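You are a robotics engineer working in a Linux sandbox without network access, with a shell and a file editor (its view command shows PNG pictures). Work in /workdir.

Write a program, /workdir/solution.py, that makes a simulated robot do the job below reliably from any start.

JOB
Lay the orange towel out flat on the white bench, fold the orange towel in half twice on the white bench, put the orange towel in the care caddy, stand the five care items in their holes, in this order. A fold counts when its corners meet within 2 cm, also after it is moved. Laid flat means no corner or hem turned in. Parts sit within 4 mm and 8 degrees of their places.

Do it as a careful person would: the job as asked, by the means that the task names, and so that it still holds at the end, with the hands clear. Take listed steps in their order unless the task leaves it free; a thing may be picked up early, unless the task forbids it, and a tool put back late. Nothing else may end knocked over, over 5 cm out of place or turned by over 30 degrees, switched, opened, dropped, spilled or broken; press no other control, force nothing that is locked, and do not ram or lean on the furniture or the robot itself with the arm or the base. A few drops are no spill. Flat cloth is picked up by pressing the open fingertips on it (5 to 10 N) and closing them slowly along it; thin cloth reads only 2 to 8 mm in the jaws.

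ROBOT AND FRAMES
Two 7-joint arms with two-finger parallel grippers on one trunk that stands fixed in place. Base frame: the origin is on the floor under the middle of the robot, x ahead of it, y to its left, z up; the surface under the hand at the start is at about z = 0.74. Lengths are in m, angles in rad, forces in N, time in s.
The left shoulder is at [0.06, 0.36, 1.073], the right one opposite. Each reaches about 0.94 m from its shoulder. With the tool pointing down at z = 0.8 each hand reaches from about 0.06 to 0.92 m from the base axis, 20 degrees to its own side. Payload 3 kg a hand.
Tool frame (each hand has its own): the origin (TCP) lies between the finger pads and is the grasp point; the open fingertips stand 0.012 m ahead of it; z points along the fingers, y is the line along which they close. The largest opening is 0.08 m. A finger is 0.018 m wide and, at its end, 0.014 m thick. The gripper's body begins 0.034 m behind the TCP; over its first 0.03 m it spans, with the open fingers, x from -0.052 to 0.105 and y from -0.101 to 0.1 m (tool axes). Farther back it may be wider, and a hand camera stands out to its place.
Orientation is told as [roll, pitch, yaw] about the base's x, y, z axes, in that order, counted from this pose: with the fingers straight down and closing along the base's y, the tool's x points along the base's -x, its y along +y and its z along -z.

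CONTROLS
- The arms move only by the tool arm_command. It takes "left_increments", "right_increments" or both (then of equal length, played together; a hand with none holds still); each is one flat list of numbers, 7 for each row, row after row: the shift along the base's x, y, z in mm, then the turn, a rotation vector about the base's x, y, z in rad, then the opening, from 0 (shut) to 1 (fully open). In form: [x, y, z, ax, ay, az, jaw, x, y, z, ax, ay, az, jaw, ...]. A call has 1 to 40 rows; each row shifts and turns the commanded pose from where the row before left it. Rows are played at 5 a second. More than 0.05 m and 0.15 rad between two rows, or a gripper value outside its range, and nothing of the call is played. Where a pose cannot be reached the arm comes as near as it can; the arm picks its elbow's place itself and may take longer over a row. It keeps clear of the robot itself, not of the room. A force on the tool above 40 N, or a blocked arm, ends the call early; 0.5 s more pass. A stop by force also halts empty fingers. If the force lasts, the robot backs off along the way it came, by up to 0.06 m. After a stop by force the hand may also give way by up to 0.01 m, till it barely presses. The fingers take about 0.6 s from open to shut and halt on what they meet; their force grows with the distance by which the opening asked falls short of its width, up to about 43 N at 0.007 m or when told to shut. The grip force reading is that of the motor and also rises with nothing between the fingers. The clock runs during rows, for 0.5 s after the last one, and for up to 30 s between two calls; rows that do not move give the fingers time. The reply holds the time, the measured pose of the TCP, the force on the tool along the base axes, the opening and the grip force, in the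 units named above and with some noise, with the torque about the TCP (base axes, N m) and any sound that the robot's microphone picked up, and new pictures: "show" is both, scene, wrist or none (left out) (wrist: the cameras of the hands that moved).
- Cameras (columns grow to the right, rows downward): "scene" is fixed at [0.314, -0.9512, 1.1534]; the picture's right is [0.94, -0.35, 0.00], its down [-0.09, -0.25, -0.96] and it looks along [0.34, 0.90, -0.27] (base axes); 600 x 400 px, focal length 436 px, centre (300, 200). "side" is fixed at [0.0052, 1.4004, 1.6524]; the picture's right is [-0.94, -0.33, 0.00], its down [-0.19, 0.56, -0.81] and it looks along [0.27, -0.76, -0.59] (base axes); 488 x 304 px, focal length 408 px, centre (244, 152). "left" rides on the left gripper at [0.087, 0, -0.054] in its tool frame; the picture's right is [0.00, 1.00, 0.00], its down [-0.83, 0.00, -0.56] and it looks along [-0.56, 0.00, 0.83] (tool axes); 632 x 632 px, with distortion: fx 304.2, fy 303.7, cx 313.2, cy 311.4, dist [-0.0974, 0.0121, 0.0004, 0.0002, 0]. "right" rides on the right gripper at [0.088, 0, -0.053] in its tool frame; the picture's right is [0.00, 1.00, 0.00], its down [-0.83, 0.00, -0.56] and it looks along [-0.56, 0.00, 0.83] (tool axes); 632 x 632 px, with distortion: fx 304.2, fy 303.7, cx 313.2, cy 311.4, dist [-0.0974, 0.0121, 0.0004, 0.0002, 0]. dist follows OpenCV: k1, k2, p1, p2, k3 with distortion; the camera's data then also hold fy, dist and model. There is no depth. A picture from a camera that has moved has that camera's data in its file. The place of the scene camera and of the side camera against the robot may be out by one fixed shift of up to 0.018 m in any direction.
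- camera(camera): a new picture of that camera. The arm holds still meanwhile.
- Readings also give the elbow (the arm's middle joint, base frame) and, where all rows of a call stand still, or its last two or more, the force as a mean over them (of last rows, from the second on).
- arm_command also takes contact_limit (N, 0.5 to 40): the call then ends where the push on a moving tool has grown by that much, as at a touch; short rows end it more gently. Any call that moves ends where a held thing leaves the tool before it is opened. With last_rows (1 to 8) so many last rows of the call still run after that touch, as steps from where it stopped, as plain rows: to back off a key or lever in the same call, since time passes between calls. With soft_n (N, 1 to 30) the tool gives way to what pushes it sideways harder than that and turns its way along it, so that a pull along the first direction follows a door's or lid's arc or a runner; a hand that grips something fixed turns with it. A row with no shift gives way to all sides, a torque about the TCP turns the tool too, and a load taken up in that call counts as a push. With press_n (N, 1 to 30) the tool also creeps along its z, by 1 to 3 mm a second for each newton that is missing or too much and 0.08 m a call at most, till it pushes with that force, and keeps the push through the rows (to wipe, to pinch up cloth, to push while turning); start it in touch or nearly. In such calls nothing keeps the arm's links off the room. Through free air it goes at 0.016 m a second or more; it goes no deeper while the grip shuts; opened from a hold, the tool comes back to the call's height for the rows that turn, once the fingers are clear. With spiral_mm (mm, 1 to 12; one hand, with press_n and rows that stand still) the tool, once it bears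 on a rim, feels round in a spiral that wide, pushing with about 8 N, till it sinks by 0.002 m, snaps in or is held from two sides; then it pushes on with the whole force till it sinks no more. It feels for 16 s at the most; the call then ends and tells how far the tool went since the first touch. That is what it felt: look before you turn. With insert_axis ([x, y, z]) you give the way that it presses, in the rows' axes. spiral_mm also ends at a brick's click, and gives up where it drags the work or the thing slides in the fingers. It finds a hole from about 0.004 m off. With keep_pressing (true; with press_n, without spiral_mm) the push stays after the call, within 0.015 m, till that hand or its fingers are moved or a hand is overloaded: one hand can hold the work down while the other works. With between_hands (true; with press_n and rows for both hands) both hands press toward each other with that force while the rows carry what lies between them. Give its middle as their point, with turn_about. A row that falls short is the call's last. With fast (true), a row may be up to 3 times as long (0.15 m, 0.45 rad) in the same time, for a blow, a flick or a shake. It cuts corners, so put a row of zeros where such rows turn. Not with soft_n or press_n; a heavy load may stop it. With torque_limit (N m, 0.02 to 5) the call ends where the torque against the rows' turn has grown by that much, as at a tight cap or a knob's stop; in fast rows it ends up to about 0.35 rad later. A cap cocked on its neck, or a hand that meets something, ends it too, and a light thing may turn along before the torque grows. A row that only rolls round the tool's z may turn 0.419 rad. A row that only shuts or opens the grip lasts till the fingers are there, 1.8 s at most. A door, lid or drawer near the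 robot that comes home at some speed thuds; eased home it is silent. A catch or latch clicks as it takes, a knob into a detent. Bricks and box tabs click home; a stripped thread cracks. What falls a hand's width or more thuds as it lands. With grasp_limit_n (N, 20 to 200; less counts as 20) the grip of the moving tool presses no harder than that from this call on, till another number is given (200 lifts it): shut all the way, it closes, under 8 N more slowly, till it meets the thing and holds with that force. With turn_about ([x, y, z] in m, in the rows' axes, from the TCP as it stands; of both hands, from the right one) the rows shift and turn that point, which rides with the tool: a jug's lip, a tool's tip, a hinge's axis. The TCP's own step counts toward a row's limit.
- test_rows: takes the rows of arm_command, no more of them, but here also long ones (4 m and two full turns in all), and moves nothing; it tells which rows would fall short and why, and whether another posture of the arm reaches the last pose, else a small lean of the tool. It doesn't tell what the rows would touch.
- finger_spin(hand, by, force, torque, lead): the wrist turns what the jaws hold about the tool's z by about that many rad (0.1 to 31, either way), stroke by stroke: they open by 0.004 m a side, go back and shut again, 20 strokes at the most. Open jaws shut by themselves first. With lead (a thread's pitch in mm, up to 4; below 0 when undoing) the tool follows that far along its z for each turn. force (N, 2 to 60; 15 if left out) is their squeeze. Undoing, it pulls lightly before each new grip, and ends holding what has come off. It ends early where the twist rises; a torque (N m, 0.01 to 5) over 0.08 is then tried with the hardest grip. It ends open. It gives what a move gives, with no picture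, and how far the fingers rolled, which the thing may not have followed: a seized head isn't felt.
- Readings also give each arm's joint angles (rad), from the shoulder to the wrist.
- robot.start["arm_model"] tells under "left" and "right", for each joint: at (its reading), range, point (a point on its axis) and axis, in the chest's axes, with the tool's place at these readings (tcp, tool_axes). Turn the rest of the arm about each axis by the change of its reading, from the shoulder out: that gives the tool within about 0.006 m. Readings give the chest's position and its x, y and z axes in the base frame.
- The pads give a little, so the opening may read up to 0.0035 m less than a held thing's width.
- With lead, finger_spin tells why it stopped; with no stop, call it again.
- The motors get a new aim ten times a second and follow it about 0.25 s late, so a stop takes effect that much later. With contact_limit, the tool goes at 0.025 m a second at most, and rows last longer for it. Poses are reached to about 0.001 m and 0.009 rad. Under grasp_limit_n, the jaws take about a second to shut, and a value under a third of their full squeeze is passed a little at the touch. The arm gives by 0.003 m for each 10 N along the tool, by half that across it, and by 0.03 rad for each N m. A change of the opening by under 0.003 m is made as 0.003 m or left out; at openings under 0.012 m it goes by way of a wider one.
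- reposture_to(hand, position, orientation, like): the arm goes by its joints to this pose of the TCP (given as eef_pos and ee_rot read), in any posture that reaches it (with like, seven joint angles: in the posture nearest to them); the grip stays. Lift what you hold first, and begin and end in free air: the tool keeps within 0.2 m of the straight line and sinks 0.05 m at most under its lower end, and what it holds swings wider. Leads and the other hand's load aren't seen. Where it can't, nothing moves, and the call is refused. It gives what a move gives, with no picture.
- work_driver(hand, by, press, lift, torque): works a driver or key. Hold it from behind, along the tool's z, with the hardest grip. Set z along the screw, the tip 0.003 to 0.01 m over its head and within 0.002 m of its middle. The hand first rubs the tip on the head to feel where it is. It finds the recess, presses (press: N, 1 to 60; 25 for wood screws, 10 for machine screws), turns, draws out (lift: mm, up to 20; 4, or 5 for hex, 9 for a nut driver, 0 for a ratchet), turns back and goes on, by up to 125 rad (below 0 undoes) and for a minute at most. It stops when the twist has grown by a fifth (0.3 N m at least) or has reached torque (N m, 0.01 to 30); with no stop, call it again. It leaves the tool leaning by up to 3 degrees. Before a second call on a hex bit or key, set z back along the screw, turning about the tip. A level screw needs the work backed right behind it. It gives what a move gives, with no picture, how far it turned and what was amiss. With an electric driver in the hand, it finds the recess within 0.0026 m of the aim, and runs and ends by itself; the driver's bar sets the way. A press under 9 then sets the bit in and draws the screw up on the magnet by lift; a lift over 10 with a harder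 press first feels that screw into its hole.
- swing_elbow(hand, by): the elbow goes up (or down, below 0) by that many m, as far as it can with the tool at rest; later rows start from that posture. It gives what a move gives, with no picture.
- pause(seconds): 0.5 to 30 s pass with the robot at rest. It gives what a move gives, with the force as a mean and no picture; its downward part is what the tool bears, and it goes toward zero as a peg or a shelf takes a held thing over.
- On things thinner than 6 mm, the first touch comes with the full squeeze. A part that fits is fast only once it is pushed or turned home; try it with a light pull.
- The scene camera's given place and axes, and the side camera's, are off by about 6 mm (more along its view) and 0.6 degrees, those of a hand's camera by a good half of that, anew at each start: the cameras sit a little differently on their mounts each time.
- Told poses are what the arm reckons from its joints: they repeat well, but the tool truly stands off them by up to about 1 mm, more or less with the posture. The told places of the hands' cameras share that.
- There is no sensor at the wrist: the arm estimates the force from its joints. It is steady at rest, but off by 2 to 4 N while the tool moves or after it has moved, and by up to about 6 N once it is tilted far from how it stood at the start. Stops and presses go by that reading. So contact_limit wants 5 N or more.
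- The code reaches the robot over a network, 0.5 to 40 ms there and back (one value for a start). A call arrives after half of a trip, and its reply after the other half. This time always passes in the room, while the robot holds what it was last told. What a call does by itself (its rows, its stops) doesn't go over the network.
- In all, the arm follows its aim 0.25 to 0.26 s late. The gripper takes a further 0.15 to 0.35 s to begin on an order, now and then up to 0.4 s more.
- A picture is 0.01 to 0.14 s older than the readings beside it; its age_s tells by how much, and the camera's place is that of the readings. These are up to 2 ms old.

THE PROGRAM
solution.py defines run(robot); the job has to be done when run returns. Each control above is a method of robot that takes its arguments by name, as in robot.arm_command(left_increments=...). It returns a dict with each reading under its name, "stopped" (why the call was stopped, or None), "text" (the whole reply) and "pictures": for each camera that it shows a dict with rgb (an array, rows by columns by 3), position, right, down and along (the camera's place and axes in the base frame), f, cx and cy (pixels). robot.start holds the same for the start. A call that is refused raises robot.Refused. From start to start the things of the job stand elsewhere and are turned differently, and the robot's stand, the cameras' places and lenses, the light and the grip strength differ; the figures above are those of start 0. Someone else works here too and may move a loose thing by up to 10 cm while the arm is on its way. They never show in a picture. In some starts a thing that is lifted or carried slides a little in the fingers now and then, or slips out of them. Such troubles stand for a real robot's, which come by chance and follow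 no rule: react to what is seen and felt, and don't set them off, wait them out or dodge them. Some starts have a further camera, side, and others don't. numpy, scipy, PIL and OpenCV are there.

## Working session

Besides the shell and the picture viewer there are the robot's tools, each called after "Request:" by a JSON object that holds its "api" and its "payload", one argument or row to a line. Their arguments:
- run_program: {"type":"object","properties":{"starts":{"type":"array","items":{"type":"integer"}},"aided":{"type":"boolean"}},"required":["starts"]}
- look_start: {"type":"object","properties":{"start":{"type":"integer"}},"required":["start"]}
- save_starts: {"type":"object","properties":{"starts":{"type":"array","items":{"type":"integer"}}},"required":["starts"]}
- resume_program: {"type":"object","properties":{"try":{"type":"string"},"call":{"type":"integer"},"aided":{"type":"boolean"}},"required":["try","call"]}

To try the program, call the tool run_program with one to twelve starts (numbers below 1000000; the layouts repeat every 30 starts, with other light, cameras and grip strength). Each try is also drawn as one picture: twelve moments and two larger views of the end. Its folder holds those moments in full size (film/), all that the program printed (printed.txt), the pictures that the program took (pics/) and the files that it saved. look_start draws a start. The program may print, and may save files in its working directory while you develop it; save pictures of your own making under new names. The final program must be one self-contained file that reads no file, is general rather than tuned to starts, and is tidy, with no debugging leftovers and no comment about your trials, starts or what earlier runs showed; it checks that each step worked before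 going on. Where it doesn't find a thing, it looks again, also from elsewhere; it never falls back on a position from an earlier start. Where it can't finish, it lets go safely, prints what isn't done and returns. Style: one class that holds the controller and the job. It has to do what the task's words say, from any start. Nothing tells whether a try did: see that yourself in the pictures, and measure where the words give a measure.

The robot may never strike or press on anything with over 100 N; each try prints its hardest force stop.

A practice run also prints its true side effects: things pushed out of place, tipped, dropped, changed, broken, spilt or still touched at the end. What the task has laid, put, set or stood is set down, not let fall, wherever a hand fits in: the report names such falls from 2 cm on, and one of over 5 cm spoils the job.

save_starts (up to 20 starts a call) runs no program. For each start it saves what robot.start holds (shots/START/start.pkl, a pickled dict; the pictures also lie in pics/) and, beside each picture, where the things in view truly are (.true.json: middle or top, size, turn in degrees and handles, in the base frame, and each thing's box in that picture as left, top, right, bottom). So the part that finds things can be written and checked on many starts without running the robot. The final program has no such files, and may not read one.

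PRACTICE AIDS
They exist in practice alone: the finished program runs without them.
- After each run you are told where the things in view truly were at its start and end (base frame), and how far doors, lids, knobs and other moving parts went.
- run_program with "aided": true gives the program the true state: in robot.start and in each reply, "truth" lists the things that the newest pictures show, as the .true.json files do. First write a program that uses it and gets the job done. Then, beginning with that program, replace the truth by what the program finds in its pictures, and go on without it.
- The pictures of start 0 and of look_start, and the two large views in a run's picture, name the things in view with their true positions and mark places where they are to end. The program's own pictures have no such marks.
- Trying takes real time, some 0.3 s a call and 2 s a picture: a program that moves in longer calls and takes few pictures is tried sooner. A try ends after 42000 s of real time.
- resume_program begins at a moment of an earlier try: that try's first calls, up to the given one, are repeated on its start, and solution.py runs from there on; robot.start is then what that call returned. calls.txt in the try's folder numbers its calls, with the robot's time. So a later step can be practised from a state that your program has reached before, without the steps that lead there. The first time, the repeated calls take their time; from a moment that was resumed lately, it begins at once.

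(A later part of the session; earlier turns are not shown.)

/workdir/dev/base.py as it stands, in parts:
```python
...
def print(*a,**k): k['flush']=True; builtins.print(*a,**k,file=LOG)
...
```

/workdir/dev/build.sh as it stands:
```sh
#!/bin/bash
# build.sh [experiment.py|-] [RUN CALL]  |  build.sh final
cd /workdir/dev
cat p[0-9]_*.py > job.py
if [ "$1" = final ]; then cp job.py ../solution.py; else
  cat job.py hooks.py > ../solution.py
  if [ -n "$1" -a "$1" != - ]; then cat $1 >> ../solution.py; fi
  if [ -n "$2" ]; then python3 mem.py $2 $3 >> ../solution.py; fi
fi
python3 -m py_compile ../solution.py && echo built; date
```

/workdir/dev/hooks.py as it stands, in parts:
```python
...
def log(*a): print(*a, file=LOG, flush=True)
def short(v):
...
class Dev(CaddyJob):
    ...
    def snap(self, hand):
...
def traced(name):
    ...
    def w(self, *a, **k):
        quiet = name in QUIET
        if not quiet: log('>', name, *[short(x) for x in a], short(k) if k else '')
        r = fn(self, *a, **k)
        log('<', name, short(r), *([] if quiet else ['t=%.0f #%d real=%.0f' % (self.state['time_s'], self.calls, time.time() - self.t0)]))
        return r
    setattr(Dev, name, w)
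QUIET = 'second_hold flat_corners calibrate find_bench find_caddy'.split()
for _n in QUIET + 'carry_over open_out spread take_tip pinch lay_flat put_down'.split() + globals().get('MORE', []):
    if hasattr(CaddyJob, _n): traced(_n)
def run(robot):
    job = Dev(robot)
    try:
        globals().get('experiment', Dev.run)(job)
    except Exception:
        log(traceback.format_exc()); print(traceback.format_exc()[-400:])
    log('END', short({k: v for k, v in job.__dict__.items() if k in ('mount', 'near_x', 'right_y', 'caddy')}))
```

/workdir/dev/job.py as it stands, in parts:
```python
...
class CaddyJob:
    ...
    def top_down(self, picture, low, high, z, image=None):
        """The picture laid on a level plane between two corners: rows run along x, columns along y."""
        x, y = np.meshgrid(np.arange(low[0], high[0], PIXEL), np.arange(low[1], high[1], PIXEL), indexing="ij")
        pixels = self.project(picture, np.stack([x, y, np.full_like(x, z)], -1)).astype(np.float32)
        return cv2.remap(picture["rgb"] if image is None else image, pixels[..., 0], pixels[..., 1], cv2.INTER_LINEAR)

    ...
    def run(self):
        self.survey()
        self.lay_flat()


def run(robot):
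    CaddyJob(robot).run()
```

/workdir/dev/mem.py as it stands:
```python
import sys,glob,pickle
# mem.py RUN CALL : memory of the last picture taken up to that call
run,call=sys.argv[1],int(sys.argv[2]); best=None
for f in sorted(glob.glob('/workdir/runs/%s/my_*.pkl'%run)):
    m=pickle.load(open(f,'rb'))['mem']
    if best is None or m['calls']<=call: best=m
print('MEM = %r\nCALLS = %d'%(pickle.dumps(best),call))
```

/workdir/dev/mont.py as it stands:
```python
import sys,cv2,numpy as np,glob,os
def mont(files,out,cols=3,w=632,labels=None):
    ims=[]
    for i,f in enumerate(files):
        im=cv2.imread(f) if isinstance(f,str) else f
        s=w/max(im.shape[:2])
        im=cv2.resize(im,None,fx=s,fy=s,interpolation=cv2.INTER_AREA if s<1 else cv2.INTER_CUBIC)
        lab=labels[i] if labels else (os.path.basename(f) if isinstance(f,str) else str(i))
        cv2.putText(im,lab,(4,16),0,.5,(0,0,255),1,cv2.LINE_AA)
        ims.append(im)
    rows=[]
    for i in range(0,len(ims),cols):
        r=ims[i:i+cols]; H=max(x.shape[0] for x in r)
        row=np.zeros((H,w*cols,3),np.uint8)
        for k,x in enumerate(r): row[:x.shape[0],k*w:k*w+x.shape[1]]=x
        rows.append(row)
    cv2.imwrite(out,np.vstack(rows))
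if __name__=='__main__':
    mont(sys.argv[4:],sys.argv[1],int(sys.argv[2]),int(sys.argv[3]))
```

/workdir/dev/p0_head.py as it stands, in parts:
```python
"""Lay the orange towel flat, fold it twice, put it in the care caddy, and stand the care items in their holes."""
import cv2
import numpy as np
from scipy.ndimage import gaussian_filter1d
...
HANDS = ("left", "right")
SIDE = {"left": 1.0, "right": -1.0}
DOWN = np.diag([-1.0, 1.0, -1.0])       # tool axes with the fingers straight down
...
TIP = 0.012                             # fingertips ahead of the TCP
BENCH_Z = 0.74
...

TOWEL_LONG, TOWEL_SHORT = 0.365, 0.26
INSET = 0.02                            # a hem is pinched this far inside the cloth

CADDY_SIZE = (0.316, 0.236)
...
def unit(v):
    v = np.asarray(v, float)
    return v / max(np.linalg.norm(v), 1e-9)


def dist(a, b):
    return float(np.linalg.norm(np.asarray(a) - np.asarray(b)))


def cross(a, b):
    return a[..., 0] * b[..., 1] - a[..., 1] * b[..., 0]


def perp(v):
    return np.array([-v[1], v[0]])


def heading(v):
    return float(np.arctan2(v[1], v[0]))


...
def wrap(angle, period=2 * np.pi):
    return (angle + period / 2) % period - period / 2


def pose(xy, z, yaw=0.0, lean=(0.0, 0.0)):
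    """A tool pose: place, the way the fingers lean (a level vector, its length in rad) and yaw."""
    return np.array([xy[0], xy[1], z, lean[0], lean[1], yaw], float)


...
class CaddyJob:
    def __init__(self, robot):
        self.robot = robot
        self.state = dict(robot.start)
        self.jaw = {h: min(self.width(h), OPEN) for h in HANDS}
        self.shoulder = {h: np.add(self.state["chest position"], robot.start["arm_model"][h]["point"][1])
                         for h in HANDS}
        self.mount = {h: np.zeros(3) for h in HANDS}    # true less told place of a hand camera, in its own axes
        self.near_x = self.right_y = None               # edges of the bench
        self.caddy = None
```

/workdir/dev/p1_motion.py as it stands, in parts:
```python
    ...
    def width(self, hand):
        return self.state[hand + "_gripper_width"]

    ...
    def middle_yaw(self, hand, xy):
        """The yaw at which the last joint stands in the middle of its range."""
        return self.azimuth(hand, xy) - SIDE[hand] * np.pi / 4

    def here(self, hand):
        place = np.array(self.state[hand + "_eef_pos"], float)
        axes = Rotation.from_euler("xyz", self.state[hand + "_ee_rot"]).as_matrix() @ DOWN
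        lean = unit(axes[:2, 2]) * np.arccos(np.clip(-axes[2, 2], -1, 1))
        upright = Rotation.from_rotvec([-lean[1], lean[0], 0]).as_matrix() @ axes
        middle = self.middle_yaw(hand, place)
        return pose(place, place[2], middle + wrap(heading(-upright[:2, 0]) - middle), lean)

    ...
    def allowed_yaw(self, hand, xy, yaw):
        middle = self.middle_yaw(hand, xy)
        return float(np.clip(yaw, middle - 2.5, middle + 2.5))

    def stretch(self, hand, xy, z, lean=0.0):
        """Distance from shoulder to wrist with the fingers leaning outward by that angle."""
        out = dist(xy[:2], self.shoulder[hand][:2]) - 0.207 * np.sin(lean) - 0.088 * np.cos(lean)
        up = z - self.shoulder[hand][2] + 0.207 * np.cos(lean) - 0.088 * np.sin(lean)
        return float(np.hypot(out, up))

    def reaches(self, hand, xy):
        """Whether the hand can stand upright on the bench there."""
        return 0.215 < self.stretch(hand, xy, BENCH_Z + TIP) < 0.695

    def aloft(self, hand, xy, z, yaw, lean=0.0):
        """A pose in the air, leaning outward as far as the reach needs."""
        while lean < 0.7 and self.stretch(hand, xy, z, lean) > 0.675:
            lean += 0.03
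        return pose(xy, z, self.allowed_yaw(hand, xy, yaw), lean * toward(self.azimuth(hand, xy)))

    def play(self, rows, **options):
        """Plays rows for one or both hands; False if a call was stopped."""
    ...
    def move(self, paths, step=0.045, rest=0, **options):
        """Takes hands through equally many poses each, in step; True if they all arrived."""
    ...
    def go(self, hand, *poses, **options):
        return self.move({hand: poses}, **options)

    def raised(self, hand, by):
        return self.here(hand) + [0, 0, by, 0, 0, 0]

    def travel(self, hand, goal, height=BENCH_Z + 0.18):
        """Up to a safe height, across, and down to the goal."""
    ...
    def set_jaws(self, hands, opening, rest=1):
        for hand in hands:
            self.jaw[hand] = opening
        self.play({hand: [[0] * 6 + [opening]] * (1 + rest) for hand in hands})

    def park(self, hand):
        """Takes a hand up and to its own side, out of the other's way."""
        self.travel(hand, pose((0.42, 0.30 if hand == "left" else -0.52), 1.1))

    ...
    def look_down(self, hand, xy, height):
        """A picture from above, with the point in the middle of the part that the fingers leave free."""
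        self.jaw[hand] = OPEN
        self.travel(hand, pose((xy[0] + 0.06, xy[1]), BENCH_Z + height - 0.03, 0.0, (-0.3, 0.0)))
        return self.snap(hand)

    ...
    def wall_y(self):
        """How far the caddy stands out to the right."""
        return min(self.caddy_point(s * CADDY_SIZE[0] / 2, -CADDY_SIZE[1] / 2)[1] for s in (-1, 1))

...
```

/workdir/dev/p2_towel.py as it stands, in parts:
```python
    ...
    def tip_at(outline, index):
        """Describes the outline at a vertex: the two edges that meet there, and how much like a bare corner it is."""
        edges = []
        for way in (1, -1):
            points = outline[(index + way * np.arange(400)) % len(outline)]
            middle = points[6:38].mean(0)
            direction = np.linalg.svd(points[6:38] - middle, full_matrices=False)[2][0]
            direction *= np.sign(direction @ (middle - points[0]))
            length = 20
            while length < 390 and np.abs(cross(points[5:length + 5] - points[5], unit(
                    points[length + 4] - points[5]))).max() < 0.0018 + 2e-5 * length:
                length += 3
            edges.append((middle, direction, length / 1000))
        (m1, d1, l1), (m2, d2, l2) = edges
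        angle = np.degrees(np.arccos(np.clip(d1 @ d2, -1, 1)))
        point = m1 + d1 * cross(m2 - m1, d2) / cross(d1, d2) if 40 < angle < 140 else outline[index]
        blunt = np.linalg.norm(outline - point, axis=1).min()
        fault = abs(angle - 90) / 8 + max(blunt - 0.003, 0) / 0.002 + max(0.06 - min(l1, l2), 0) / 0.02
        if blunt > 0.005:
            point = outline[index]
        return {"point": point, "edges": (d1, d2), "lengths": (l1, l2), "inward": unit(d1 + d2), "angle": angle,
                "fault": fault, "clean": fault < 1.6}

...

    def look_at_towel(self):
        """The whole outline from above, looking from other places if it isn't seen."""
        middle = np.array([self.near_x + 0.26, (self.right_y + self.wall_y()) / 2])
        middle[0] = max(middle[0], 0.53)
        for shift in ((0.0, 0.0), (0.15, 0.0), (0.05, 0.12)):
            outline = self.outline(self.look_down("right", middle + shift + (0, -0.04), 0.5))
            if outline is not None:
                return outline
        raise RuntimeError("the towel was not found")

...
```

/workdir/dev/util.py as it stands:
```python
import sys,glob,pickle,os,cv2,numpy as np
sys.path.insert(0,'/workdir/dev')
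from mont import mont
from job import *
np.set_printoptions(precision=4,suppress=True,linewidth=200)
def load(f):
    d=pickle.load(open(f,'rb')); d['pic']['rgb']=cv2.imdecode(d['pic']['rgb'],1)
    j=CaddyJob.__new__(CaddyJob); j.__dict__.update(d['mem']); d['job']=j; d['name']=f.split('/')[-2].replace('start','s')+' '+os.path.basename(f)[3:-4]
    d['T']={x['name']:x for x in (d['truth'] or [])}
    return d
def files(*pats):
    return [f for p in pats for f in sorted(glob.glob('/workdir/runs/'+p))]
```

View /workdir/v/a.png

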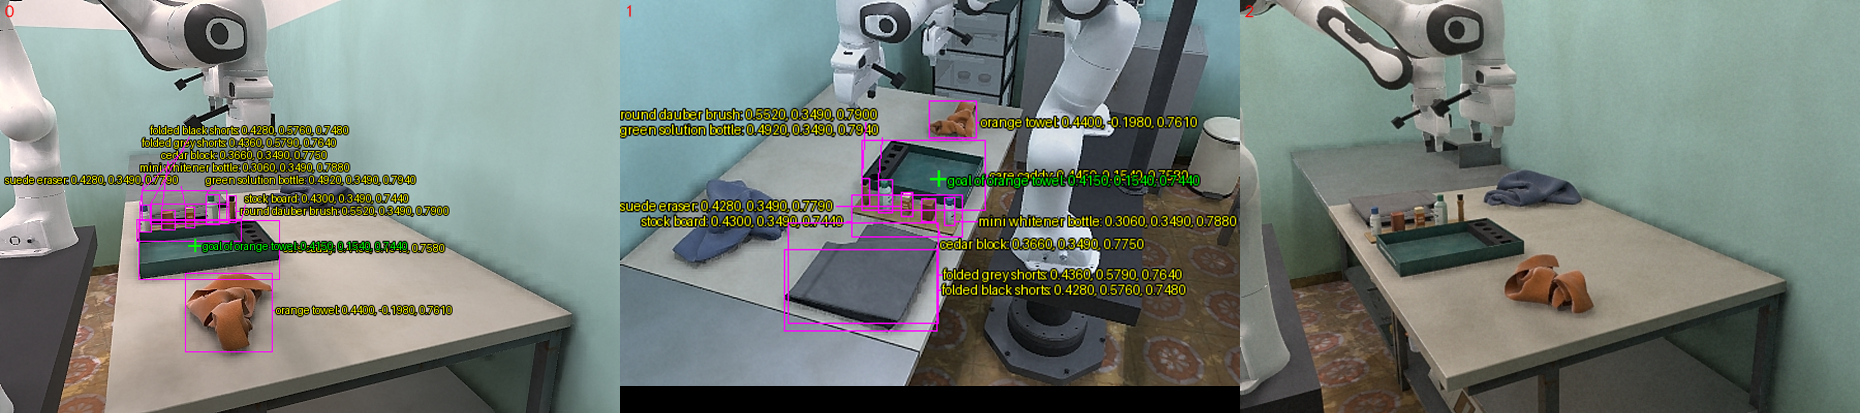

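```bash
cd /workdir/dev; cp p2_towel.py old_p2_v1.txt; python3 - <<'E'
s=open('p0_head.py').read()
s=s.replace("""TOWEL_LONG, TOWEL_SHORT = 0.365, 0.26
INSET = 0.02                            # a hem is pinched this far inside the cloth
""","""TOWEL_LONG, TOWEL_SHORT = 0.378, 0.27
FROM_CORNER, FROM_HEM = 0.016, 0.012    # where a corner is pinched
SWEEP = 0.045                           # an opened hand brushes this far over the hem that it held
""")
s=s.replace("""        self.near_x = self.right_y = None ""","""        self.twist = {h: 0.0 for h in HANDS}            # yaw of a hand less the heading of the hem that it holds
        self.near_x = self.right_y = None """)
open('p0_head.py','w').write(s)
s=open('p1_motion.py').read()
s=s.replace("""        return 0.215 < self.stretch(hand, xy, BENCH_Z + TIP) < 0.695""","""        return 0.215 < self.stretch(hand, xy, BENCH_Z + TIP) < 0.708""")
s=s.replace('''        """A pose in the air, leaning outward as far as the reach needs."""
        while lean < 0.7 and self.stretch(hand, xy, z, lean) > 0.675:
            lean += 0.03
''','''        """A pose in the air, leaning as far as the reach needs."""
        limit = 0.675 if z > BENCH_Z + 0.06 else 0.708
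        while lean < 0.7 and self.stretch(hand, xy, z, lean) > limit:
            lean += 0.02
        while lean > -0.5 and self.stretch(hand, xy, z, lean) < 0.225:
            lean -= 0.02
''')
open('p1_motion.py','w').write(s)
s=open('p2_towel.py').read()
head=s[:s.index("    def look_at_towel(self):")]
head=head.replace('''        return {"point": point, "edges": (d1, d2),''','''        return {"index": index, "point": point, "edges": (d1, d2),''')
open('p2_towel.py','w').write(head+'''    def look_at_towel(self, hand="right"):
        """The whole outline from above, looking from other places if it isn't seen."""
        near, left = self.place_for_towel()
        middle = np.array([near + 0.18, left - 0.21] if hand == "right" else [near + 0.1, left - 0.06])
        for shift in ((0.0, 0.0), (0.12, 0.0), (0.03, 0.15)):
            outline = self.outline(self.look_down(hand, middle + shift, 0.5 if hand == "right" else 0.4))
            if outline is not None:
                return outline
        raise RuntimeError("the towel was not found")

    def place_for_towel(self):
        """Where the near hem and the left edge of the flat towel go: on the bench, and in reach of both hands."""
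        left = self.wall_y() - min(0.04, 0.55 * (self.wall_y() - self.right_y - TOWEL_LONG))
        near = self.near_x + 0.015
        while self.stretch("right", (near, left - TOWEL_LONG + FROM_CORNER), BENCH_Z + TIP) < 0.235:
            near += 0.005
        return near, left

    def flat_corners(self, outline):
        """The four corners if the towel lies flat with nothing turned in, else None."""
        corners = [tip for tip in self.tips(outline) if tip["angle"] < 125]
        area = cross(outline, np.roll(outline, -1, 0)).sum() / 2
        if len(corners) != 4 or area < 0.95 * TOWEL_LONG * TOWEL_SHORT or not all(c["clean"] for c in corners):
            return None
        return corners

    def best_hem(self, outline):
        """The ends of the long hem that suits the two hands best, or None."""
        tips = [tip for tip in self.tips(outline) if tip["angle"] > 68]
        best, best_score = None, -np.inf
        for first, second in permutations(tips, 2):
            chord = second["point"] - first["point"]
            arc = np.roll(outline, -first["index"], 0)[:(second["index"] - first["index"]) % len(outline)]
            length = np.linalg.norm(chord)
            least = TOWEL_LONG - (0.03 if first["clean"] and second["clean"] else 0.09)
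            if not least < length < TOWEL_LONG + 0.02 or np.abs(cross(arc - arc[0], unit(chord))).max() > 0.03:
                continue
            ends = dict(zip(HANDS, (second, first) if chord[1] > 0 else (first, second)))
            score = 40 * length - sum(min(tip["fault"], 3) for tip in (first, second))
            if score > best_score and abs(unit(chord)[1]) > 0.6 and all(
                    self.can_pinch(h, *self.grip_at(ends[h], ends[OTHER[h]]["point"])) for h in HANDS):
                best, best_score = ends, score
        return best

    # ------------------------------------------------------------------ handling cloth

    def holds_cloth(self, hand):
        return self.jaw[hand] == 0 and self.width(hand) > 0.0012

    @staticmethod
    def grip_at(tip, partner=None):
        """Where to pinch a tip, and the line that the jaws then close on: a hem, or the middle of a narrow tip."""
        if tip["angle"] < 68:
            return tip["point"] + 0.028 * tip["inward"], tip["inward"]
        merits = tip["lengths"] if partner is None else [edge @ (partner - tip["point"]) for edge in tip["edges"]]
        along = tip["edges"][int(np.argmax(merits))]
        inside = perp(along) * np.sign(perp(along) @ tip["inward"])
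        return tip["point"] + FROM_CORNER * along + FROM_HEM * inside, along

    def can_pinch(self, hand, spot, along):
        """Whether the hand gets there, with both fingers on the bench and clear of the caddy."""
        for side in (-1, 1):
            finger = spot + side * 0.027 * perp(along)
            offset = finger - self.caddy["middle"]
            local = np.abs([offset @ self.caddy["along"], cross(self.caddy["along"], offset)])
            if (local < np.divide(CADDY_SIZE, 2) + 0.016).all():
                return False
        return self.reaches(hand, spot) and spot[0] > self.near_x + 0.005 and spot[1] > self.right_y + 0.005

    def facing(self, hand, xy, along):
        """The yaw at which the hem in a hand's jaws runs that way."""
        middle = self.middle_yaw(hand, xy)
        return self.allowed_yaw(hand, xy, middle + wrap(heading(along) + self.twist[hand] - middle))

    def hover(self, hand, spot, along):
        self.twist[hand] = 0.0 if abs(wrap(heading(along) - self.middle_yaw(hand, spot))) < 2.3 else np.pi
        self.jaw[hand] = 0.04
        return self.travel(hand, self.aloft(hand, spot, BENCH_Z + 0.1, self.facing(hand, spot, along)), BENCH_Z + 0.15)

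    def pinch(self, hand, spot, opening=0.04):
        """Presses the open fingertips on the cloth, closes them slowly along it and lifts it a little."""
        self.jaw[hand] = opening
        yaw = self.here(hand)[5]
        if not self.go(hand, pose(spot, BENCH_Z + 0.055, yaw), pose(spot, BENCH_Z + TIP + 0.011, yaw), step=0.02):
            self.let_go([hand])
            return False
        steps = [opening] * 4 + list(np.linspace(opening, 0.008, 4)[1:])
        self.play({hand: [[0] * 6 + [gap] for gap in steps]}, press_n=8)
        self.set_jaws([hand], 0.0)
        self.go(hand, self.raised(hand, 0.02), step=0.01, rest=1)
        if not self.holds_cloth(hand):
            self.let_go([hand])
        return self.holds_cloth(hand)

    def let_go(self, hands):
        self.set_jaws(hands, 0.045)
        self.move({h: [self.aloft(h, self.here(h), self.here(h)[2] + 0.09, self.here(h)[5])] for h in hands}, step=0.03)

    def take_tip(self, hand, tip, partner=None):
        """Pinches the cloth at a tip of its outline, after a close look to see that the tip is still there."""
        spot, along = self.grip_at(tip, partner)
        if not self.hover(hand, spot, along):
            return False
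        for deeper in (0.0, 0.008, 0.018):
            outline = self.outline(self.snap(hand), tip["point"], 0.08)
            if outline is None or np.linalg.norm(outline - tip["point"], axis=1).min() > 0.03:
                return False
            for seen in self.tips(outline):
                if (dist(seen["point"], tip["point"]) < 0.02 and seen["inward"] @ tip["inward"] > 0.95
                        and max(seen["fault"], tip["fault"]) < 3):
                    spot, tip = spot + seen["point"] - tip["point"], dict(tip, point=seen["point"])
                    break
            at = spot + deeper * tip["inward"]
            if self.can_pinch(hand, at, along) and self.pinch(hand, at):
                return True
        return False

    def shake(self, hands):
        """Shakes the hanging towel out, so that bent hems and corners fall straight, and lets it come to rest."""
        strokes = [-70, 0] + [140, 0, -140, 0] * 2 + [120, 0, -80, 0, 30] + [0] * 14
        self.play({h: [[dx, 0, 0, 0, 0, 0, 0] for dx in strokes] for h in hands}, fast=True)
        return all(self.holds_cloth(h) for h in hands)

    def put_down(self):
        """Lowers whatever cloth the hands still hold on the free part of the bench, and lets go."""
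        near, left = self.place_for_towel()
        hands = [h for h in HANDS if self.jaw[h] == 0]
        spots = {"left": (near + 0.05, left - 0.05), "right": (near + 0.05, left - 0.3)}
        high = [h for h in hands if self.holds_cloth(h)]
        if any(self.here(h)[2] > BENCH_Z + 0.06 for h in high):
            self.move({h: [self.aloft(h, spots[h], BENCH_Z + 0.035, self.here(h)[5])] for h in high}, step=0.03)
        if hands:
            self.let_go(hands)

    def trail(self, length):
        """The right hand lets the towel hang and draws it out so that its lowest corner lies before the left hand."""
        near, left = self.place_for_towel()
        start = np.array([near - 0.01, left - 0.06])
        way = unit((0.42, self.right_y + 0.06 - start[1]))
        end = start + (length + 0.05) * way
        yaw = self.facing("right", end, -way)
        top = BENCH_Z + 0.54
        if not (self.go("right", self.aloft("right", self.here("right"), top - 0.1, self.here("right")[5]),
                        self.aloft("right", (0.5, left - 0.19), top, yaw)) and self.shake(["right"])):
            return False
        path = [(start, top - 0.02), (start, BENCH_Z + TIP + length + 0.02), (end, BENCH_Z + 0.04)]
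        return self.go("right", *[self.aloft("right", xy, z, yaw) for xy, z in path],
                       step=0.03) and self.holds_cloth("right")

    def spread(self, span, drop, way=-1, height=0.035):
        """Both hands lift the towel `span` apart so that it hangs by `drop`, shake it out and lay it along x."""
        near, left = self.place_for_towel()
        y = {"left": left - FROM_CORNER, "right": left - FROM_CORNER - span}
        end = near + (SWEEP if way < 0 else TOWEL_SHORT - SWEEP)
        start = max(end - way * (drop + 0.06), 0.29)

        def carry(*points, **options):
            return self.move({h: [self.aloft(h, (x, y[h]), BENCH_Z + z, self.facing(h, (end, y[h]), (0, -SIDE[h])))
                                  for x, z in points] for h in HANDS}, **options)

        self.move({h: [self.aloft(h, self.here(h), BENCH_Z + 0.15, self.here(h)[5])] for h in HANDS})
        if not (carry((0.47, drop + 0.12)) and self.shake(HANDS)):
            return False
        carry((start, drop + 0.09), (start, drop + 0.04), step=0.03, rest=4)
        return carry((end - way * 0.02, 0.04), (end, height), step=0.025) and all(self.holds_cloth(h) for h in HANDS)

    def sweep_off(self, hands, way):
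        """Opens the hands on the bench and brushes the hem that stood between their fingers down flat."""
        self.set_jaws(hands, 0.025)
        ends = {h: self.here(h)[:2] + SWEEP * np.asarray(way) for h in hands}
        self.move({h: [self.aloft(h, ends[h], BENCH_Z + z, self.here(h)[5]) for z in (TIP + 0.0035, 0.05, 0.1)]
                   for h in hands}, step=0.012)

    def lay_by_hem(self, span, way):
        if self.spread(span, TOWEL_SHORT - 0.015, way, TIP + 0.005):
            self.sweep_off(HANDS, (way, 0))

    def long_hem_end(self, outline):
        """The tip at the other end of the long hem that starts in the left hand, or None."""
        anchor = self.here("left")[:2]
        best, best_score = None, -np.inf
        for tip in self.tips(outline):
            offset = anchor - tip["point"]
            length = np.linalg.norm(offset)
            if (tip["angle"] > 60 and TOWEL_LONG - 0.11 < length < TOWEL_LONG and offset[0] < -0.1 and offset[1] > 0.17
                    and max(edge @ unit(offset) for edge in tip["edges"]) > np.cos(0.35)
                    and self.can_pinch("right", *self.grip_at(tip, anchor))):
                score = 40 * length - min(tip["fault"], 3)
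                if score > best_score:
                    best, best_score = tip, score
        return best

    def open_out(self, outline):
        """From any heap: the right hand draws a corner out for the left, and then finds the long hem's other end."""
        middle = outline.mean(0)
        tips = [tip for tip in self.tips(outline) if self.can_pinch("right", *self.grip_at(tip))]
        tips.sort(key=lambda tip: min(tip["fault"], 3) - 15 * dist(tip["point"], middle))
        if not any(self.take_tip("right", tip) for tip in tips[:2]):
            return
        length = 0.44
        for _ in range(2):
            if not self.trail(length):
                return
            held = self.here("right")[:2]
            tips = self.tips(self.look_at_towel("left"))
            length = max(dist(tip["point"], held) for tip in tips)
            tips = [tip for tip in tips if dist(tip["point"], held) > length - 0.07
                    and self.can_pinch("left", *self.grip_at(tip, held))]
            if tips:
                break
            self.park("left")
        else:
            return
        tip = min(tips, key=lambda tip: min(tip["fault"], 4) - 40 * dist(tip["point"], held))
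        if not self.take_tip("left", tip, held) or not self.spread(min(dist(self.here("left")[:2], held), 0.41), 0.25):
            return
        self.let_go(["right"])
        tip = self.long_hem_end(self.look_at_towel())
        if tip is not None and self.take_tip("right", tip, self.here("left")[:2]):
            self.lay_by_hem(dist(self.here("left")[:3], self.here("right")[:3]), -1)

    def lay_flat(self):
        relaid = 0
        for _ in range(10):
            self.put_down()
            self.park("left")
            outline = self.look_at_towel()
            corners = self.flat_corners(outline)
            if corners:
                return corners
            ends = self.best_hem(outline) if relaid < 4 else None
            if ends is None:
                relaid = 0
                self.open_out(outline)
            elif all(self.take_tip(h, ends[h], ends[OTHER[h]]["point"]) for h in HANDS[::-1]):
                span = dist(self.here("left")[:2], self.here("right")[:2])
                if all(tip["clean"] for tip in ends.values()):
                    span = TOWEL_LONG - 2 * FROM_CORNER
                self.lay_by_hem(span, 1 if relaid % 2 else -1)
                relaid += 1
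        raise RuntimeError("the towel could not be laid flat")

''')
s=open('p0_head.py').read()
s=s.replace('import cv2\n','from itertools import permutations\n\nimport cv2\n').replace('SIDE = {','OTHER = {"left": "right", "right": "left"}\nSIDE = {')
open('p0_head.py','w').write(s)
s=open('hooks.py').read()
s=s.replace("QUIET = 'second_hold flat_corners","QUIET = 'long_hem_end best_hem flat_corners").replace("'carry_over open_out spread take_tip pinch lay_flat put_down'","'trail open_out spread take_tip pinch lay_flat'")
s=s.replace("        quiet = name in QUIET\n","        quiet = name in QUIET\n")
s=s.replace("""        log('<', name, short(r),""","""        log('<', name, short(r), *(['w=%.4f' % self.width(a[0])] if name == 'pinch' else []),""")
open('hooks.py','w').write(s)
E
./build.sh
```

```text
built
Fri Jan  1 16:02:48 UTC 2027
```

Request:
{"api": "run_program", "payload": {
  "starts": [0,2,7,13,20,8],
  "aided": true
}}

```text
start 0: the program ran to its end; ended at 680 s after 266 calls; force stops 3, the hardest at 55 N; side effects: orange towel is still touched; picture: runs/015_start0/film.png
truly, at the start (base frame, m): orange towel middle [0.44, -0.198, 0.761], its own corners [[0.451, -0.31, 0.747], [0.416, -0.243, 0.741], [0.533, -0.151, 0.754], [0.415, -0.204, 0.741]], 19% lying open; white bench top [0.64, 0.179, 0.74], turned 90.0 degrees; care caddy top [0.415, 0.154, 0.744], turned 90.0 degrees; green solution bottle middle [0.492, 0.349, 0.794], turned -90.0 degrees; mini whitener bottle middle [0.306, 0.349, 0.788], turned -90.0 degrees; round dauber brush middle [0.552, 0.349, 0.79], turned -90.0 degrees; suede eraser middle [0.428, 0.349, 0.779], turned -90.0 degrees; cedar block middle [0.366, 0.349, 0.775], turned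 -90.0 degrees; stock board middle [0.43, 0.349, 0.744], turned -90.0 degrees; care caddy middle [0.445, 0.154, 0.758], turned -90.0 degrees; folded grey shorts middle [0.436, 0.579, 0.764], turned -89.0 degrees; folded black shorts middle [0.428, 0.576, 0.748], turned -91.0 degrees
truly, at the end (base frame, m): orange towel middle [0.488, -0.221, 0.748], its own corners [[0.401, -0.005, 0.772], [0.619, -0.168, 0.741], [0.378, -0.431, 0.743], [0.61, -0.296, 0.755]], 48% lying open; white bench top [0.64, 0.179, 0.74], turned 90.0 degrees; care caddy top [0.415, 0.154, 0.744], turned 90.0 degrees; green solution bottle middle [0.492, 0.349, 0.794], turned -90.0 degrees; mini whitener bottle middle [0.306, 0.349, 0.788], turned -90.0 degrees; round dauber brush middle [0.552, 0.349, 0.79], turned -90.0 degrees; suede eraser middle [0.428, 0.349, 0.779], turned -90.0 degrees; cedar block middle [0.366, 0.349, 0.775], turned -90.0 degrees; care caddy middle [0.445, 0.154, 0.758], turned -90.0 degrees; stock board middle [0.43, 0.349, 0.744], turned -90.0 degrees
ine 690, in run
    globals().get('experiment', Dev.run)(job)
    ~~~~~~~~~~~~~~~~~~~~~~~~~~~~~~~~~~~~^^^^^
  File "solution.py", line 618, in run
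    self.lay_flat()
    ~~~~~~~~~~~~~^^
  File "solution.py", line 680, in w
    r = fn(self, *a, **k)
  File "solution.py", line 614, in lay_flat
    raise RuntimeError("the towel could not be laid flat")
RuntimeError: the towel could not be laid flat

start 2: the program ran to its end; ended at 738 s after 295 calls; force stops 1, the hardest at 53 N; side effects: orange towel is still touched; picture: runs/015_start2/film.png
truly, at the start (base frame, m): orange towel middle [0.547, -0.396, 0.761], its own corners [[0.556, -0.505, 0.747], [0.524, -0.436, 0.741], [0.602, -0.331, 0.771], [0.499, -0.419, 0.741]], 24% lying open; white bench top [0.69, -0.021, 0.74], turned 90.0 degrees; care caddy top [0.465, -0.046, 0.744], turned 90.0 degrees; green solution bottle middle [0.542, 0.149, 0.794], turned -90.0 degrees; mini whitener bottle middle [0.356, 0.149, 0.788], turned -90.0 degrees; round dauber brush middle [0.602, 0.149, 0.79], turned -90.0 degrees; suede eraser middle [0.491, 0.152, 0.779], turned -153.0 degrees; cedar block middle [0.416, 0.149, 0.775], turned -90.0 degrees; stock board middle [0.48, 0.149, 0.744], turned -90.0 degrees; care caddy middle [0.495, -0.046, 0.758], turned -90.0 degrees; folded grey shorts middle [0.486, 0.379, 0.764], turned -89.0 degrees; folded black shorts middle [0.478, 0.376, 0.748], turned -91.0 degrees; blue work shorts middle [0.912, 0.333, 0.768], its own corners (two of the hem, then the upper outer ends) [[0.957, 0.286, 0.741], [0.944, 0.395, 0.741], [0.962, 0.384, 0.764], [1.0, 0.332, 0.743]], the middle of its top edge [0.919, 0.423, 0.776], 24% lying open
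truly, at the end (base frame, m): orange towel middle [0.533, -0.425, 0.751], its own corners [[0.385, -0.294, 0.753], [0.448, -0.295, 0.741], [0.729, -0.538, 0.743], [0.527, -0.494, 0.757]], 39% lying open; white bench top [0.69, -0.021, 0.74], turned 90.0 degrees; care caddy top [0.465, -0.046, 0.744], turned 90.0 degrees; green solution bottle middle [0.542, 0.149, 0.794], turned -90.0 degrees; mini whitener bottle middle [0.356, 0.149, 0.788], turned -90.0 degrees; round dauber brush middle [0.602, 0.149, 0.79], turned -90.0 degrees; suede eraser middle [0.491, 0.152, 0.779], turned -153.0 degrees; cedar block middle [0.416, 0.149, 0.775], turned -90.0 degrees; care caddy middle [0.495, -0.046, 0.758], turned -90.0 degrees; stock board middle [0.48, 0.149, 0.744], turned -90.0 degrees
ine 690, in run
    globals().get('experiment', Dev.run)(job)
    ~~~~~~~~~~~~~~~~~~~~~~~~~~~~~~~~~~~~^^^^^
  File "solution.py", line 618, in run
    self.lay_flat()
    ~~~~~~~~~~~~~^^
  File "solution.py", line 680, in w
    r = fn(self, *a, **k)
  File "solution.py", line 614, in lay_flat
    raise RuntimeError("the towel could not be laid flat")
RuntimeError: the towel could not be laid flat

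start 7: the program ran to its end; ended at 535 s after 267 calls; force stops 0; side effects: none; picture: runs/015_start7/film.png
truly, at the start (base frame, m): orange towel middle [0.521, -0.251, 0.764], its own corners [[0.569, -0.359, 0.744], [0.511, -0.312, 0.741], [0.572, -0.198, 0.745], [0.501, -0.292, 0.741]], 19% lying open; white bench top [0.64, 0.079, 0.74], turned 90.0 degrees; care caddy top [0.415, 0.054, 0.744], turned 90.0 degrees; green solution bottle middle [0.492, 0.249, 0.794], turned -90.0 degrees; mini whitener bottle middle [0.306, 0.249, 0.788], turned -90.0 degrees; round dauber brush middle [0.552, 0.249, 0.79], turned -90.0 degrees; suede eraser middle [0.416, 0.247, 0.779], turned 123.0 degrees; cedar block middle [0.366, 0.249, 0.775], turned -90.0 degrees; stock board middle [0.43, 0.249, 0.744], turned -90.0 degrees; care caddy middle [0.445, 0.054, 0.758], turned -90.0 degrees; folded grey shorts middle [0.436, 0.479, 0.764], turned -89.0 degrees; folded black shorts middle [0.428, 0.476, 0.748], turned -91.0 degrees
truly, at the end (base frame, m): orange towel middle [0.484, -0.277, 0.741], its own corners [[0.305, -0.105, 0.741], [0.579, -0.079, 0.759], [0.657, -0.45, 0.741], [0.368, -0.493, 0.742]], 99% lying open; white bench top [0.64, 0.079, 0.74], turned 90.0 degrees; care caddy top [0.415, 0.054, 0.744], turned 90.0 degrees; green solution bottle middle [0.492, 0.249, 0.794], turned -90.0 degrees; mini whitener bottle middle [0.306, 0.249, 0.788], turned -90.0 degrees; round dauber brush middle [0.552, 0.249, 0.79], turned -90.0 degrees; suede eraser middle [0.416, 0.247, 0.779], turned 123.0 degrees; cedar block middle [0.366, 0.249, 0.775], turned -90.0 degrees; stock board middle [0.43, 0.249, 0.744], turned -90.0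 degrees; folded grey shorts middle [0.436, 0.479, 0.764], turned -89.0 degrees; folded black shorts middle [0.428, 0.476, 0.748], turned -91.0 degrees; care caddy middle [0.445, 0.054, 0.758], turned -90.0 degrees
ine 690, in run
    globals().get('experiment', Dev.run)(job)
    ~~~~~~~~~~~~~~~~~~~~~~~~~~~~~~~~~~~~^^^^^
  File "solution.py", line 618, in run
    self.lay_flat()
    ~~~~~~~~~~~~~^^
  File "solution.py", line 680, in w
    r = fn(self, *a, **k)
  File "solution.py", line 614, in lay_flat
    raise RuntimeError("the towel could not be laid flat")
RuntimeError: the towel could not be laid flat

start 13: the program ran to its end; ended at 176 s after 73 calls; force stops 0; side effects: none; picture: runs/015_start13/film.png
truly, at the start (base frame, m): orange towel middle [0.525, -0.383, 0.76], its own corners [[0.595, -0.49, 0.743], [0.531, -0.451, 0.741], [0.456, -0.201, 0.741], [0.512, -0.395, 0.741]], 28% lying open; white bench top [0.64, -0.021, 0.74], turned 90.0 degrees; care caddy top [0.415, -0.046, 0.744], turned 90.0 degrees; green solution bottle middle [0.492, 0.149, 0.794], turned -90.0 degrees; mini whitener bottle middle [0.285, 0.151, 0.788], turned 26.0 degrees; round dauber brush middle [0.552, 0.149, 0.79], turned -90.0 degrees; suede eraser middle [0.428, 0.149, 0.779], turned -90.0 degrees; cedar block middle [0.366, 0.149, 0.775], turned -90.0 degrees; stock board middle [0.43, 0.149, 0.744], turned -90.0 degrees; care caddy middle [0.445, -0.046, 0.758], turned -90.0 degrees; folded grey shorts middle [0.436, 0.379, 0.764], turned -89.0 degrees; blue work shorts middle [0.862, 0.333, 0.768], its own corners (two of the hem, then the upper outer ends) [[0.907, 0.286, 0.741], [0.894, 0.394, 0.741], [0.912, 0.384, 0.764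], [0.95, 0.332, 0.743]], the middle of its top edge [0.869, 0.423, 0.776], 24% lying open; folded black shorts middle [0.428, 0.376, 0.748], turned -91.0 degrees
truly, at the end (base frame, m): orange towel middle [0.448, -0.39, 0.742], its own corners [[0.303, -0.198, 0.75], [0.589, -0.198, 0.741], [0.588, -0.592, 0.754], [0.306, -0.576, 0.754]], 98% lying open; white bench top [0.64, -0.021, 0.74], turned 90.0 degrees; care caddy top [0.415, -0.046, 0.744], turned 90.0 degrees; green solution bottle middle [0.492, 0.149, 0.794], turned -90.0 degrees; mini whitener bottle middle [0.285, 0.151, 0.788], turned 26.0 degrees; round dauber brush middle [0.552, 0.149, 0.79], turned -90.0 degrees; suede eraser middle [0.428, 0.149, 0.779], turned -90.0 degrees; cedar block middle [0.366, 0.149, 0.775], turned -90.0 degrees; folded grey shorts middle [0.436, 0.379, 0.764], turned -89.0 degrees; folded black shorts middle [0.428, 0.376, 0.748], turned -91.0 degrees; stock board middle [0.43, 0.149, 0.744], turned -90.0 degrees

start 20: the program ran to its end; ended at 796 s after 311 calls; force stops 0; side effects: none; picture: runs/015_start20/film.png
truly, at the start (base frame, m): orange towel middle [0.641, -0.362, 0.764], its own corners [[0.681, -0.466, 0.746], [0.619, -0.394, 0.741], [0.705, -0.286, 0.763], [0.61, -0.406, 0.741]], 19% lying open; white bench top [0.74, 0.029, 0.74], turned 90.0 degrees; care caddy top [0.515, 0.004, 0.744], turned 90.0 degrees; green solution bottle middle [0.592, 0.199, 0.794], turned -90.0 degrees; mini whitener bottle middle [0.406, 0.199, 0.788], turned -90.0 degrees; round dauber brush middle [0.652, 0.199, 0.79], turned -90.0 degrees; suede eraser middle [0.528, 0.199, 0.779], turned -90.0 degrees; cedar block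 middle [0.466, 0.199, 0.775], turned -90.0 degrees; stock board middle [0.53, 0.199, 0.744], turned -90.0 degrees; care caddy middle [0.545, 0.004, 0.758], turned -90.0 degrees; folded grey shorts middle [0.536, 0.429, 0.764], turned -89.0 degrees; folded black shorts middle [0.528, 0.426, 0.748], turned -91.0 degrees
truly, at the end (base frame, m): orange towel middle [0.491, -0.302, 0.743], its own corners [[0.608, -0.115, 0.741], [0.349, -0.174, 0.746], [0.364, -0.5, 0.746], [0.645, -0.478, 0.754]], 92% lying open; white bench top [0.74, 0.029, 0.74], turned 90.0 degrees; care caddy top [0.515, 0.004, 0.744], turned 90.0 degrees; green solution bottle middle [0.592, 0.199, 0.794], turned -90.0 degrees; mini whitener bottle middle [0.406, 0.199, 0.788], turned -90.0 degrees; round dauber brush middle [0.652, 0.199, 0.79], turned -90.0 degrees; suede eraser middle [0.528, 0.199, 0.779], turned -90.0 degrees; cedar block middle [0.466, 0.199, 0.775], turned -90.0 degrees; care caddy middle [0.545, 0.004, 0.758], turned -90.0 degrees; stock board middle [0.53, 0.199, 0.744], turned -90.0 degrees
ine 690, in run
    globals().get('experiment', Dev.run)(job)
    ~~~~~~~~~~~~~~~~~~~~~~~~~~~~~~~~~~~~^^^^^
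  File "solution.py", line 618, in run
    self.lay_flat()
    ~~~~~~~~~~~~~^^
  File "solution.py", line 680, in w
    r = fn(self, *a, **k)
  File "solution.py", line 614, in lay_flat
    raise RuntimeError("the towel could not be laid flat")
RuntimeError: the towel could not be laid flat

start 8: the program ran to its end; ended at 766 s after 311 calls; force stops 4, the hardest at 83 N; side effects: none; picture: runs/015_start8/film.png
truly, at the start (base frame, m): orange towel middle [0.543, -0.207, 0.761], its own corners [[0.625, -0.29, 0.753], [0.555, -0.27, 0.743], [0.586, -0.169, 0.758], [0.526, -0.26, 0.741]], 21% lying open; white bench top [0.69, 0.129, 0.74], turned 90.0 degrees; care caddy top [0.465, 0.104, 0.744], turned 90.0 degrees; green solution bottle middle [0.542, 0.299, 0.794], turned -90.0 degrees; mini whitener bottle middle [0.356, 0.299, 0.788], turned -90.0 degrees; round dauber brush middle [0.602, 0.299, 0.79], turned -90.0 degrees; suede eraser middle [0.478, 0.299, 0.779], turned -90.0 degrees; cedar block middle [0.416, 0.299, 0.775], turned -90.0 degrees; care caddy middle [0.495, 0.104, 0.758], turned -90.0 degrees; stock board middle [0.48, 0.299, 0.744], turned -90.0 degrees
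truly, at the end (base frame, m): orange towel middle [0.446, -0.23, 0.746], its own corners [[0.387, -0.398, 0.741], [0.502, -0.368, 0.746], [0.623, -0.074, 0.745], [0.383, -0.064, 0.766]], 59% lying open; white bench top [0.69, 0.129, 0.74], turned 90.0 degrees; care caddy top [0.465, 0.104, 0.744], turned 90.0 degrees; green solution bottle middle [0.542, 0.299, 0.794], turned -90.0 degrees; mini whitener bottle middle [0.356, 0.299, 0.788], turned -90.0 degrees; round dauber brush middle [0.602, 0.299, 0.79], turned -90.0 degrees; suede eraser middle [0.478, 0.299, 0.779], turned -90.0 degrees; cedar block middle [0.416, 0.299, 0.775], turned -90.0 degrees; care caddy middle [0.495, 0.104, 0.758], turned -90.0 degrees; stock board middle [0.48, 0.299, 0.744], turned -90.0 degrees
ine 690, in run
    globals().get('experiment', Dev.run)(job)
    ~~~~~~~~~~~~~~~~~~~~~~~~~~~~~~~~~~~~^^^^^
  File "solution.py", line 618, in run
    self.lay_flat()
    ~~~~~~~~~~~~~^^
  File "solution.py", line 680, in w
    r = fn(self, *a, **k)
  File "solution.py", line 614, in lay_flat
    raise RuntimeError("the towel could not be laid flat")
RuntimeError: the towel could not be laid flat
```

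```bash
cd /workdir; sed -i "s/print(traceback.format_exc()\[-400:\])/print(traceback.format_exc().strip().split('\\\\n')[-1])/" dev/hooks.py; for s in 0 2 8; do echo == $s; grep -B3 'passed its limit' runs/015_start$s/log.txt | grep -v '^--' | sed -E 's/TEXT.*(stopped in row [0-9]+ \([a-z]+ hand\)).*limit at ([0-9]+ N).*/\1 \2/; s/ +/ /g' | cut -c1-175; done; for s in 0 2 7 13 20 8; do grep -h TEXT runs/015_start$s/log.txt; done | sed -E 's/[0-9.]+//g' | cut -c1-150 | sort | uniq -c | sort -rn | head
```

```text
== 0
> pinch right [ 0.377 -0.335] 
 #59 t=134.0 r[ 0.377 -0.335 0.763 0.002 0.002 -0.2 ] F[-0.5, -1.5, 0.8] w0.0400 g0 
 #60 t=137.0 r[ 0.378 -0.334 0.754 0.002 -0.002 -0.201] F[0.7, -2.3, 2.8] w0.0069 g0 {'press_n': 8}
 stopped in row 7 (right hand) 52 N
 #143 t=350.2 r[ 0.349 -0.319 0.763 -0.001 -0.003 1.131] F[-0.2, -0.4, 0.4] w0.0400 g0 
 #144 t=354.3 r[ 0.349 -0.318 0.754 0.004 -0.004 1.129] F[1.6, -0.3, 0.9] w0.0075 g0 {'press_n': 8}
 #145 t=355.1 r[ 0.35 -0.319 0.754 0.005 -0.005 1.128] F[0.2, -0.3, 0.5] w0.0026 g32 
 stopped in row 1 (right hand) 55 N
> pinch right [ 0.347 -0.145] 
 #243 t=612.6 r[ 0.346 -0.144 0.763 0. 0. -0.4 ] F[0.4, -0.1, 1.7] w0.0396 g0 
 #244 t=614.8 r[ 0.346 -0.144 0.752 -0.003 -0.001 -0.402] F[0.0, 0.7, 1.1] w0.0186 g0 {'press_n': 8}
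 stopped in row 6 (right hand) 40 N
== 2
> pinch right [ 0.315 -0.54 ] 
 #54 t=121.6 r[ 0.317 -0.539 0.763 -0.004 0. 0.997] F[-0.4, -2.9, -1.4] w0.0398 g0 
 #55 t=124.3 r[ 0.315 -0.539 0.754 -0.009 0.003 0.997] F[2.6, -2.3, -0.2] w0.0099 g0 {'press_n': 8}
 stopped in row 6 (right hand) 53 N
== 8
 #83 t=175.5 r[ 0.416 -0.422 0.763 0.001 -0.005 1.847] F[0.3, -0.1, -0.7] w0.0396 g0 
 #84 t=178.1 r[ 0.416 -0.422 0.752 0.001 -0.004 1.847] F[0.4, -2.2, 5.7] w0.0074 g1 {'press_n': 8}
 #85 t=179.1 r[ 0.416 -0.422 0.753 0. 0. 1.846] F[-0.7, 0.2, 0.5] w0.0033 g29 
 stopped in row 1 (right hand) 46 N
> pinch right [ 0.344 -0.36 ] 
 #136 t=308.1 r[ 0.344 -0.36 0.763 -0. -0.007 1.237] F[-0.9, -0.8, -0.4] w0.0400 g0 
 #137 t=315.4 r[ 0.344 -0.36 0.754 -0.002 -0.002 1.238] F[0.5, -0.4, 1.9] w0.0081 g1 {'press_n': 8}
 stopped in row 7 (right hand) 83 N
 #138 t=316.0 r[ 0.344 -0.36 0.753 -0.001 0.004 1.236] F[0.7, -0.1, 6.0] w0.0033 g21 
 stopped in row 1 (right hand) 66 N
 #264 t=644.9 r[ 0.373 -0.393 0.762 0.002 0.002 0.035] F[0.1, 0.0, -0.3] w0.0400 g0 
 #265 t=648.5 r[ 0.373 -0.392 0.755 -0. 0.005 0.035] F[-0.1, 0.7, 6.7] w0.0081 g2 {'press_n': 8}
 #266 t=649.8 r[ 0.373 -0.393 0.755 -0.005 -0. 0.035] F[-0.7, -0.1, 2.5] w0.0037 g27 
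 stopped in row 2 (right hand) 54 N
     13       TEXT ['left hand out of reach, approached as far as the arm can: row  (row : the arm would meet the other arm; short by  m and  rad)']
     10       TEXT ['left hand out of reach, approached as far as the arm can: row  (row : the arm is stretched; short by  m and  rad)']
      8       TEXT ['stopped in row  (right hand): the force on the tool passed its limit at  N (the readings are from after the stop); the commanded pose is 
      6       TEXT ['stopped in row  (right hand): the held thing left the tool; the commanded pose is now the measured one']
```

```bash
cd /workdir/dev; cat > seq.py <<'E'
from util import *
import re
# seq.py run... : one line of small top-down pictures per overview look
ims=[];lab=[]
W=int(sys.argv[2]); cols=int(sys.argv[1])
for r in sys.argv[3:]:
    for f in files(r+'/my_*.pkl'):
        if re.search('survey|take_tip|genexpr',f): continue
        d=load(f); j=d['job']; low=np.array([j.near_x-.01,j.right_y-.02]); im=j.top_down(d['pic'],low,low+[.52,.48],.742).copy()
        px=lambda p:tuple(int(v) for v in ((np.array(p[:2])-low)*1000)[::-1])
        ol=j.outline(d['pic'])
        if ol is not None:
            for t in j.tips(ol): cv2.circle(im,px(t['point']),9,(0,255,0) if t['clean'] else (0,0,255),2)
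        t=d['T'].get('orange towel')
        if t:
            for c in t['own_corners']: cv2.circle(im,px(c),4,(0,0,0),-1)
        ims.append(im[:,:,::-1].copy()); lab.append('%s #%d %s%s %s'%(r.split('start')[1],j.calls,d['hand'][0],os.path.basename(f)[9],t['lies_open'] if t else ''))
mont(ims,'/workdir/v/a.png',cols,W,lab); print(len(ims))
E
python3 seq.py 9 215 015_start13 015_start7 015_start20
```

```text
36
```

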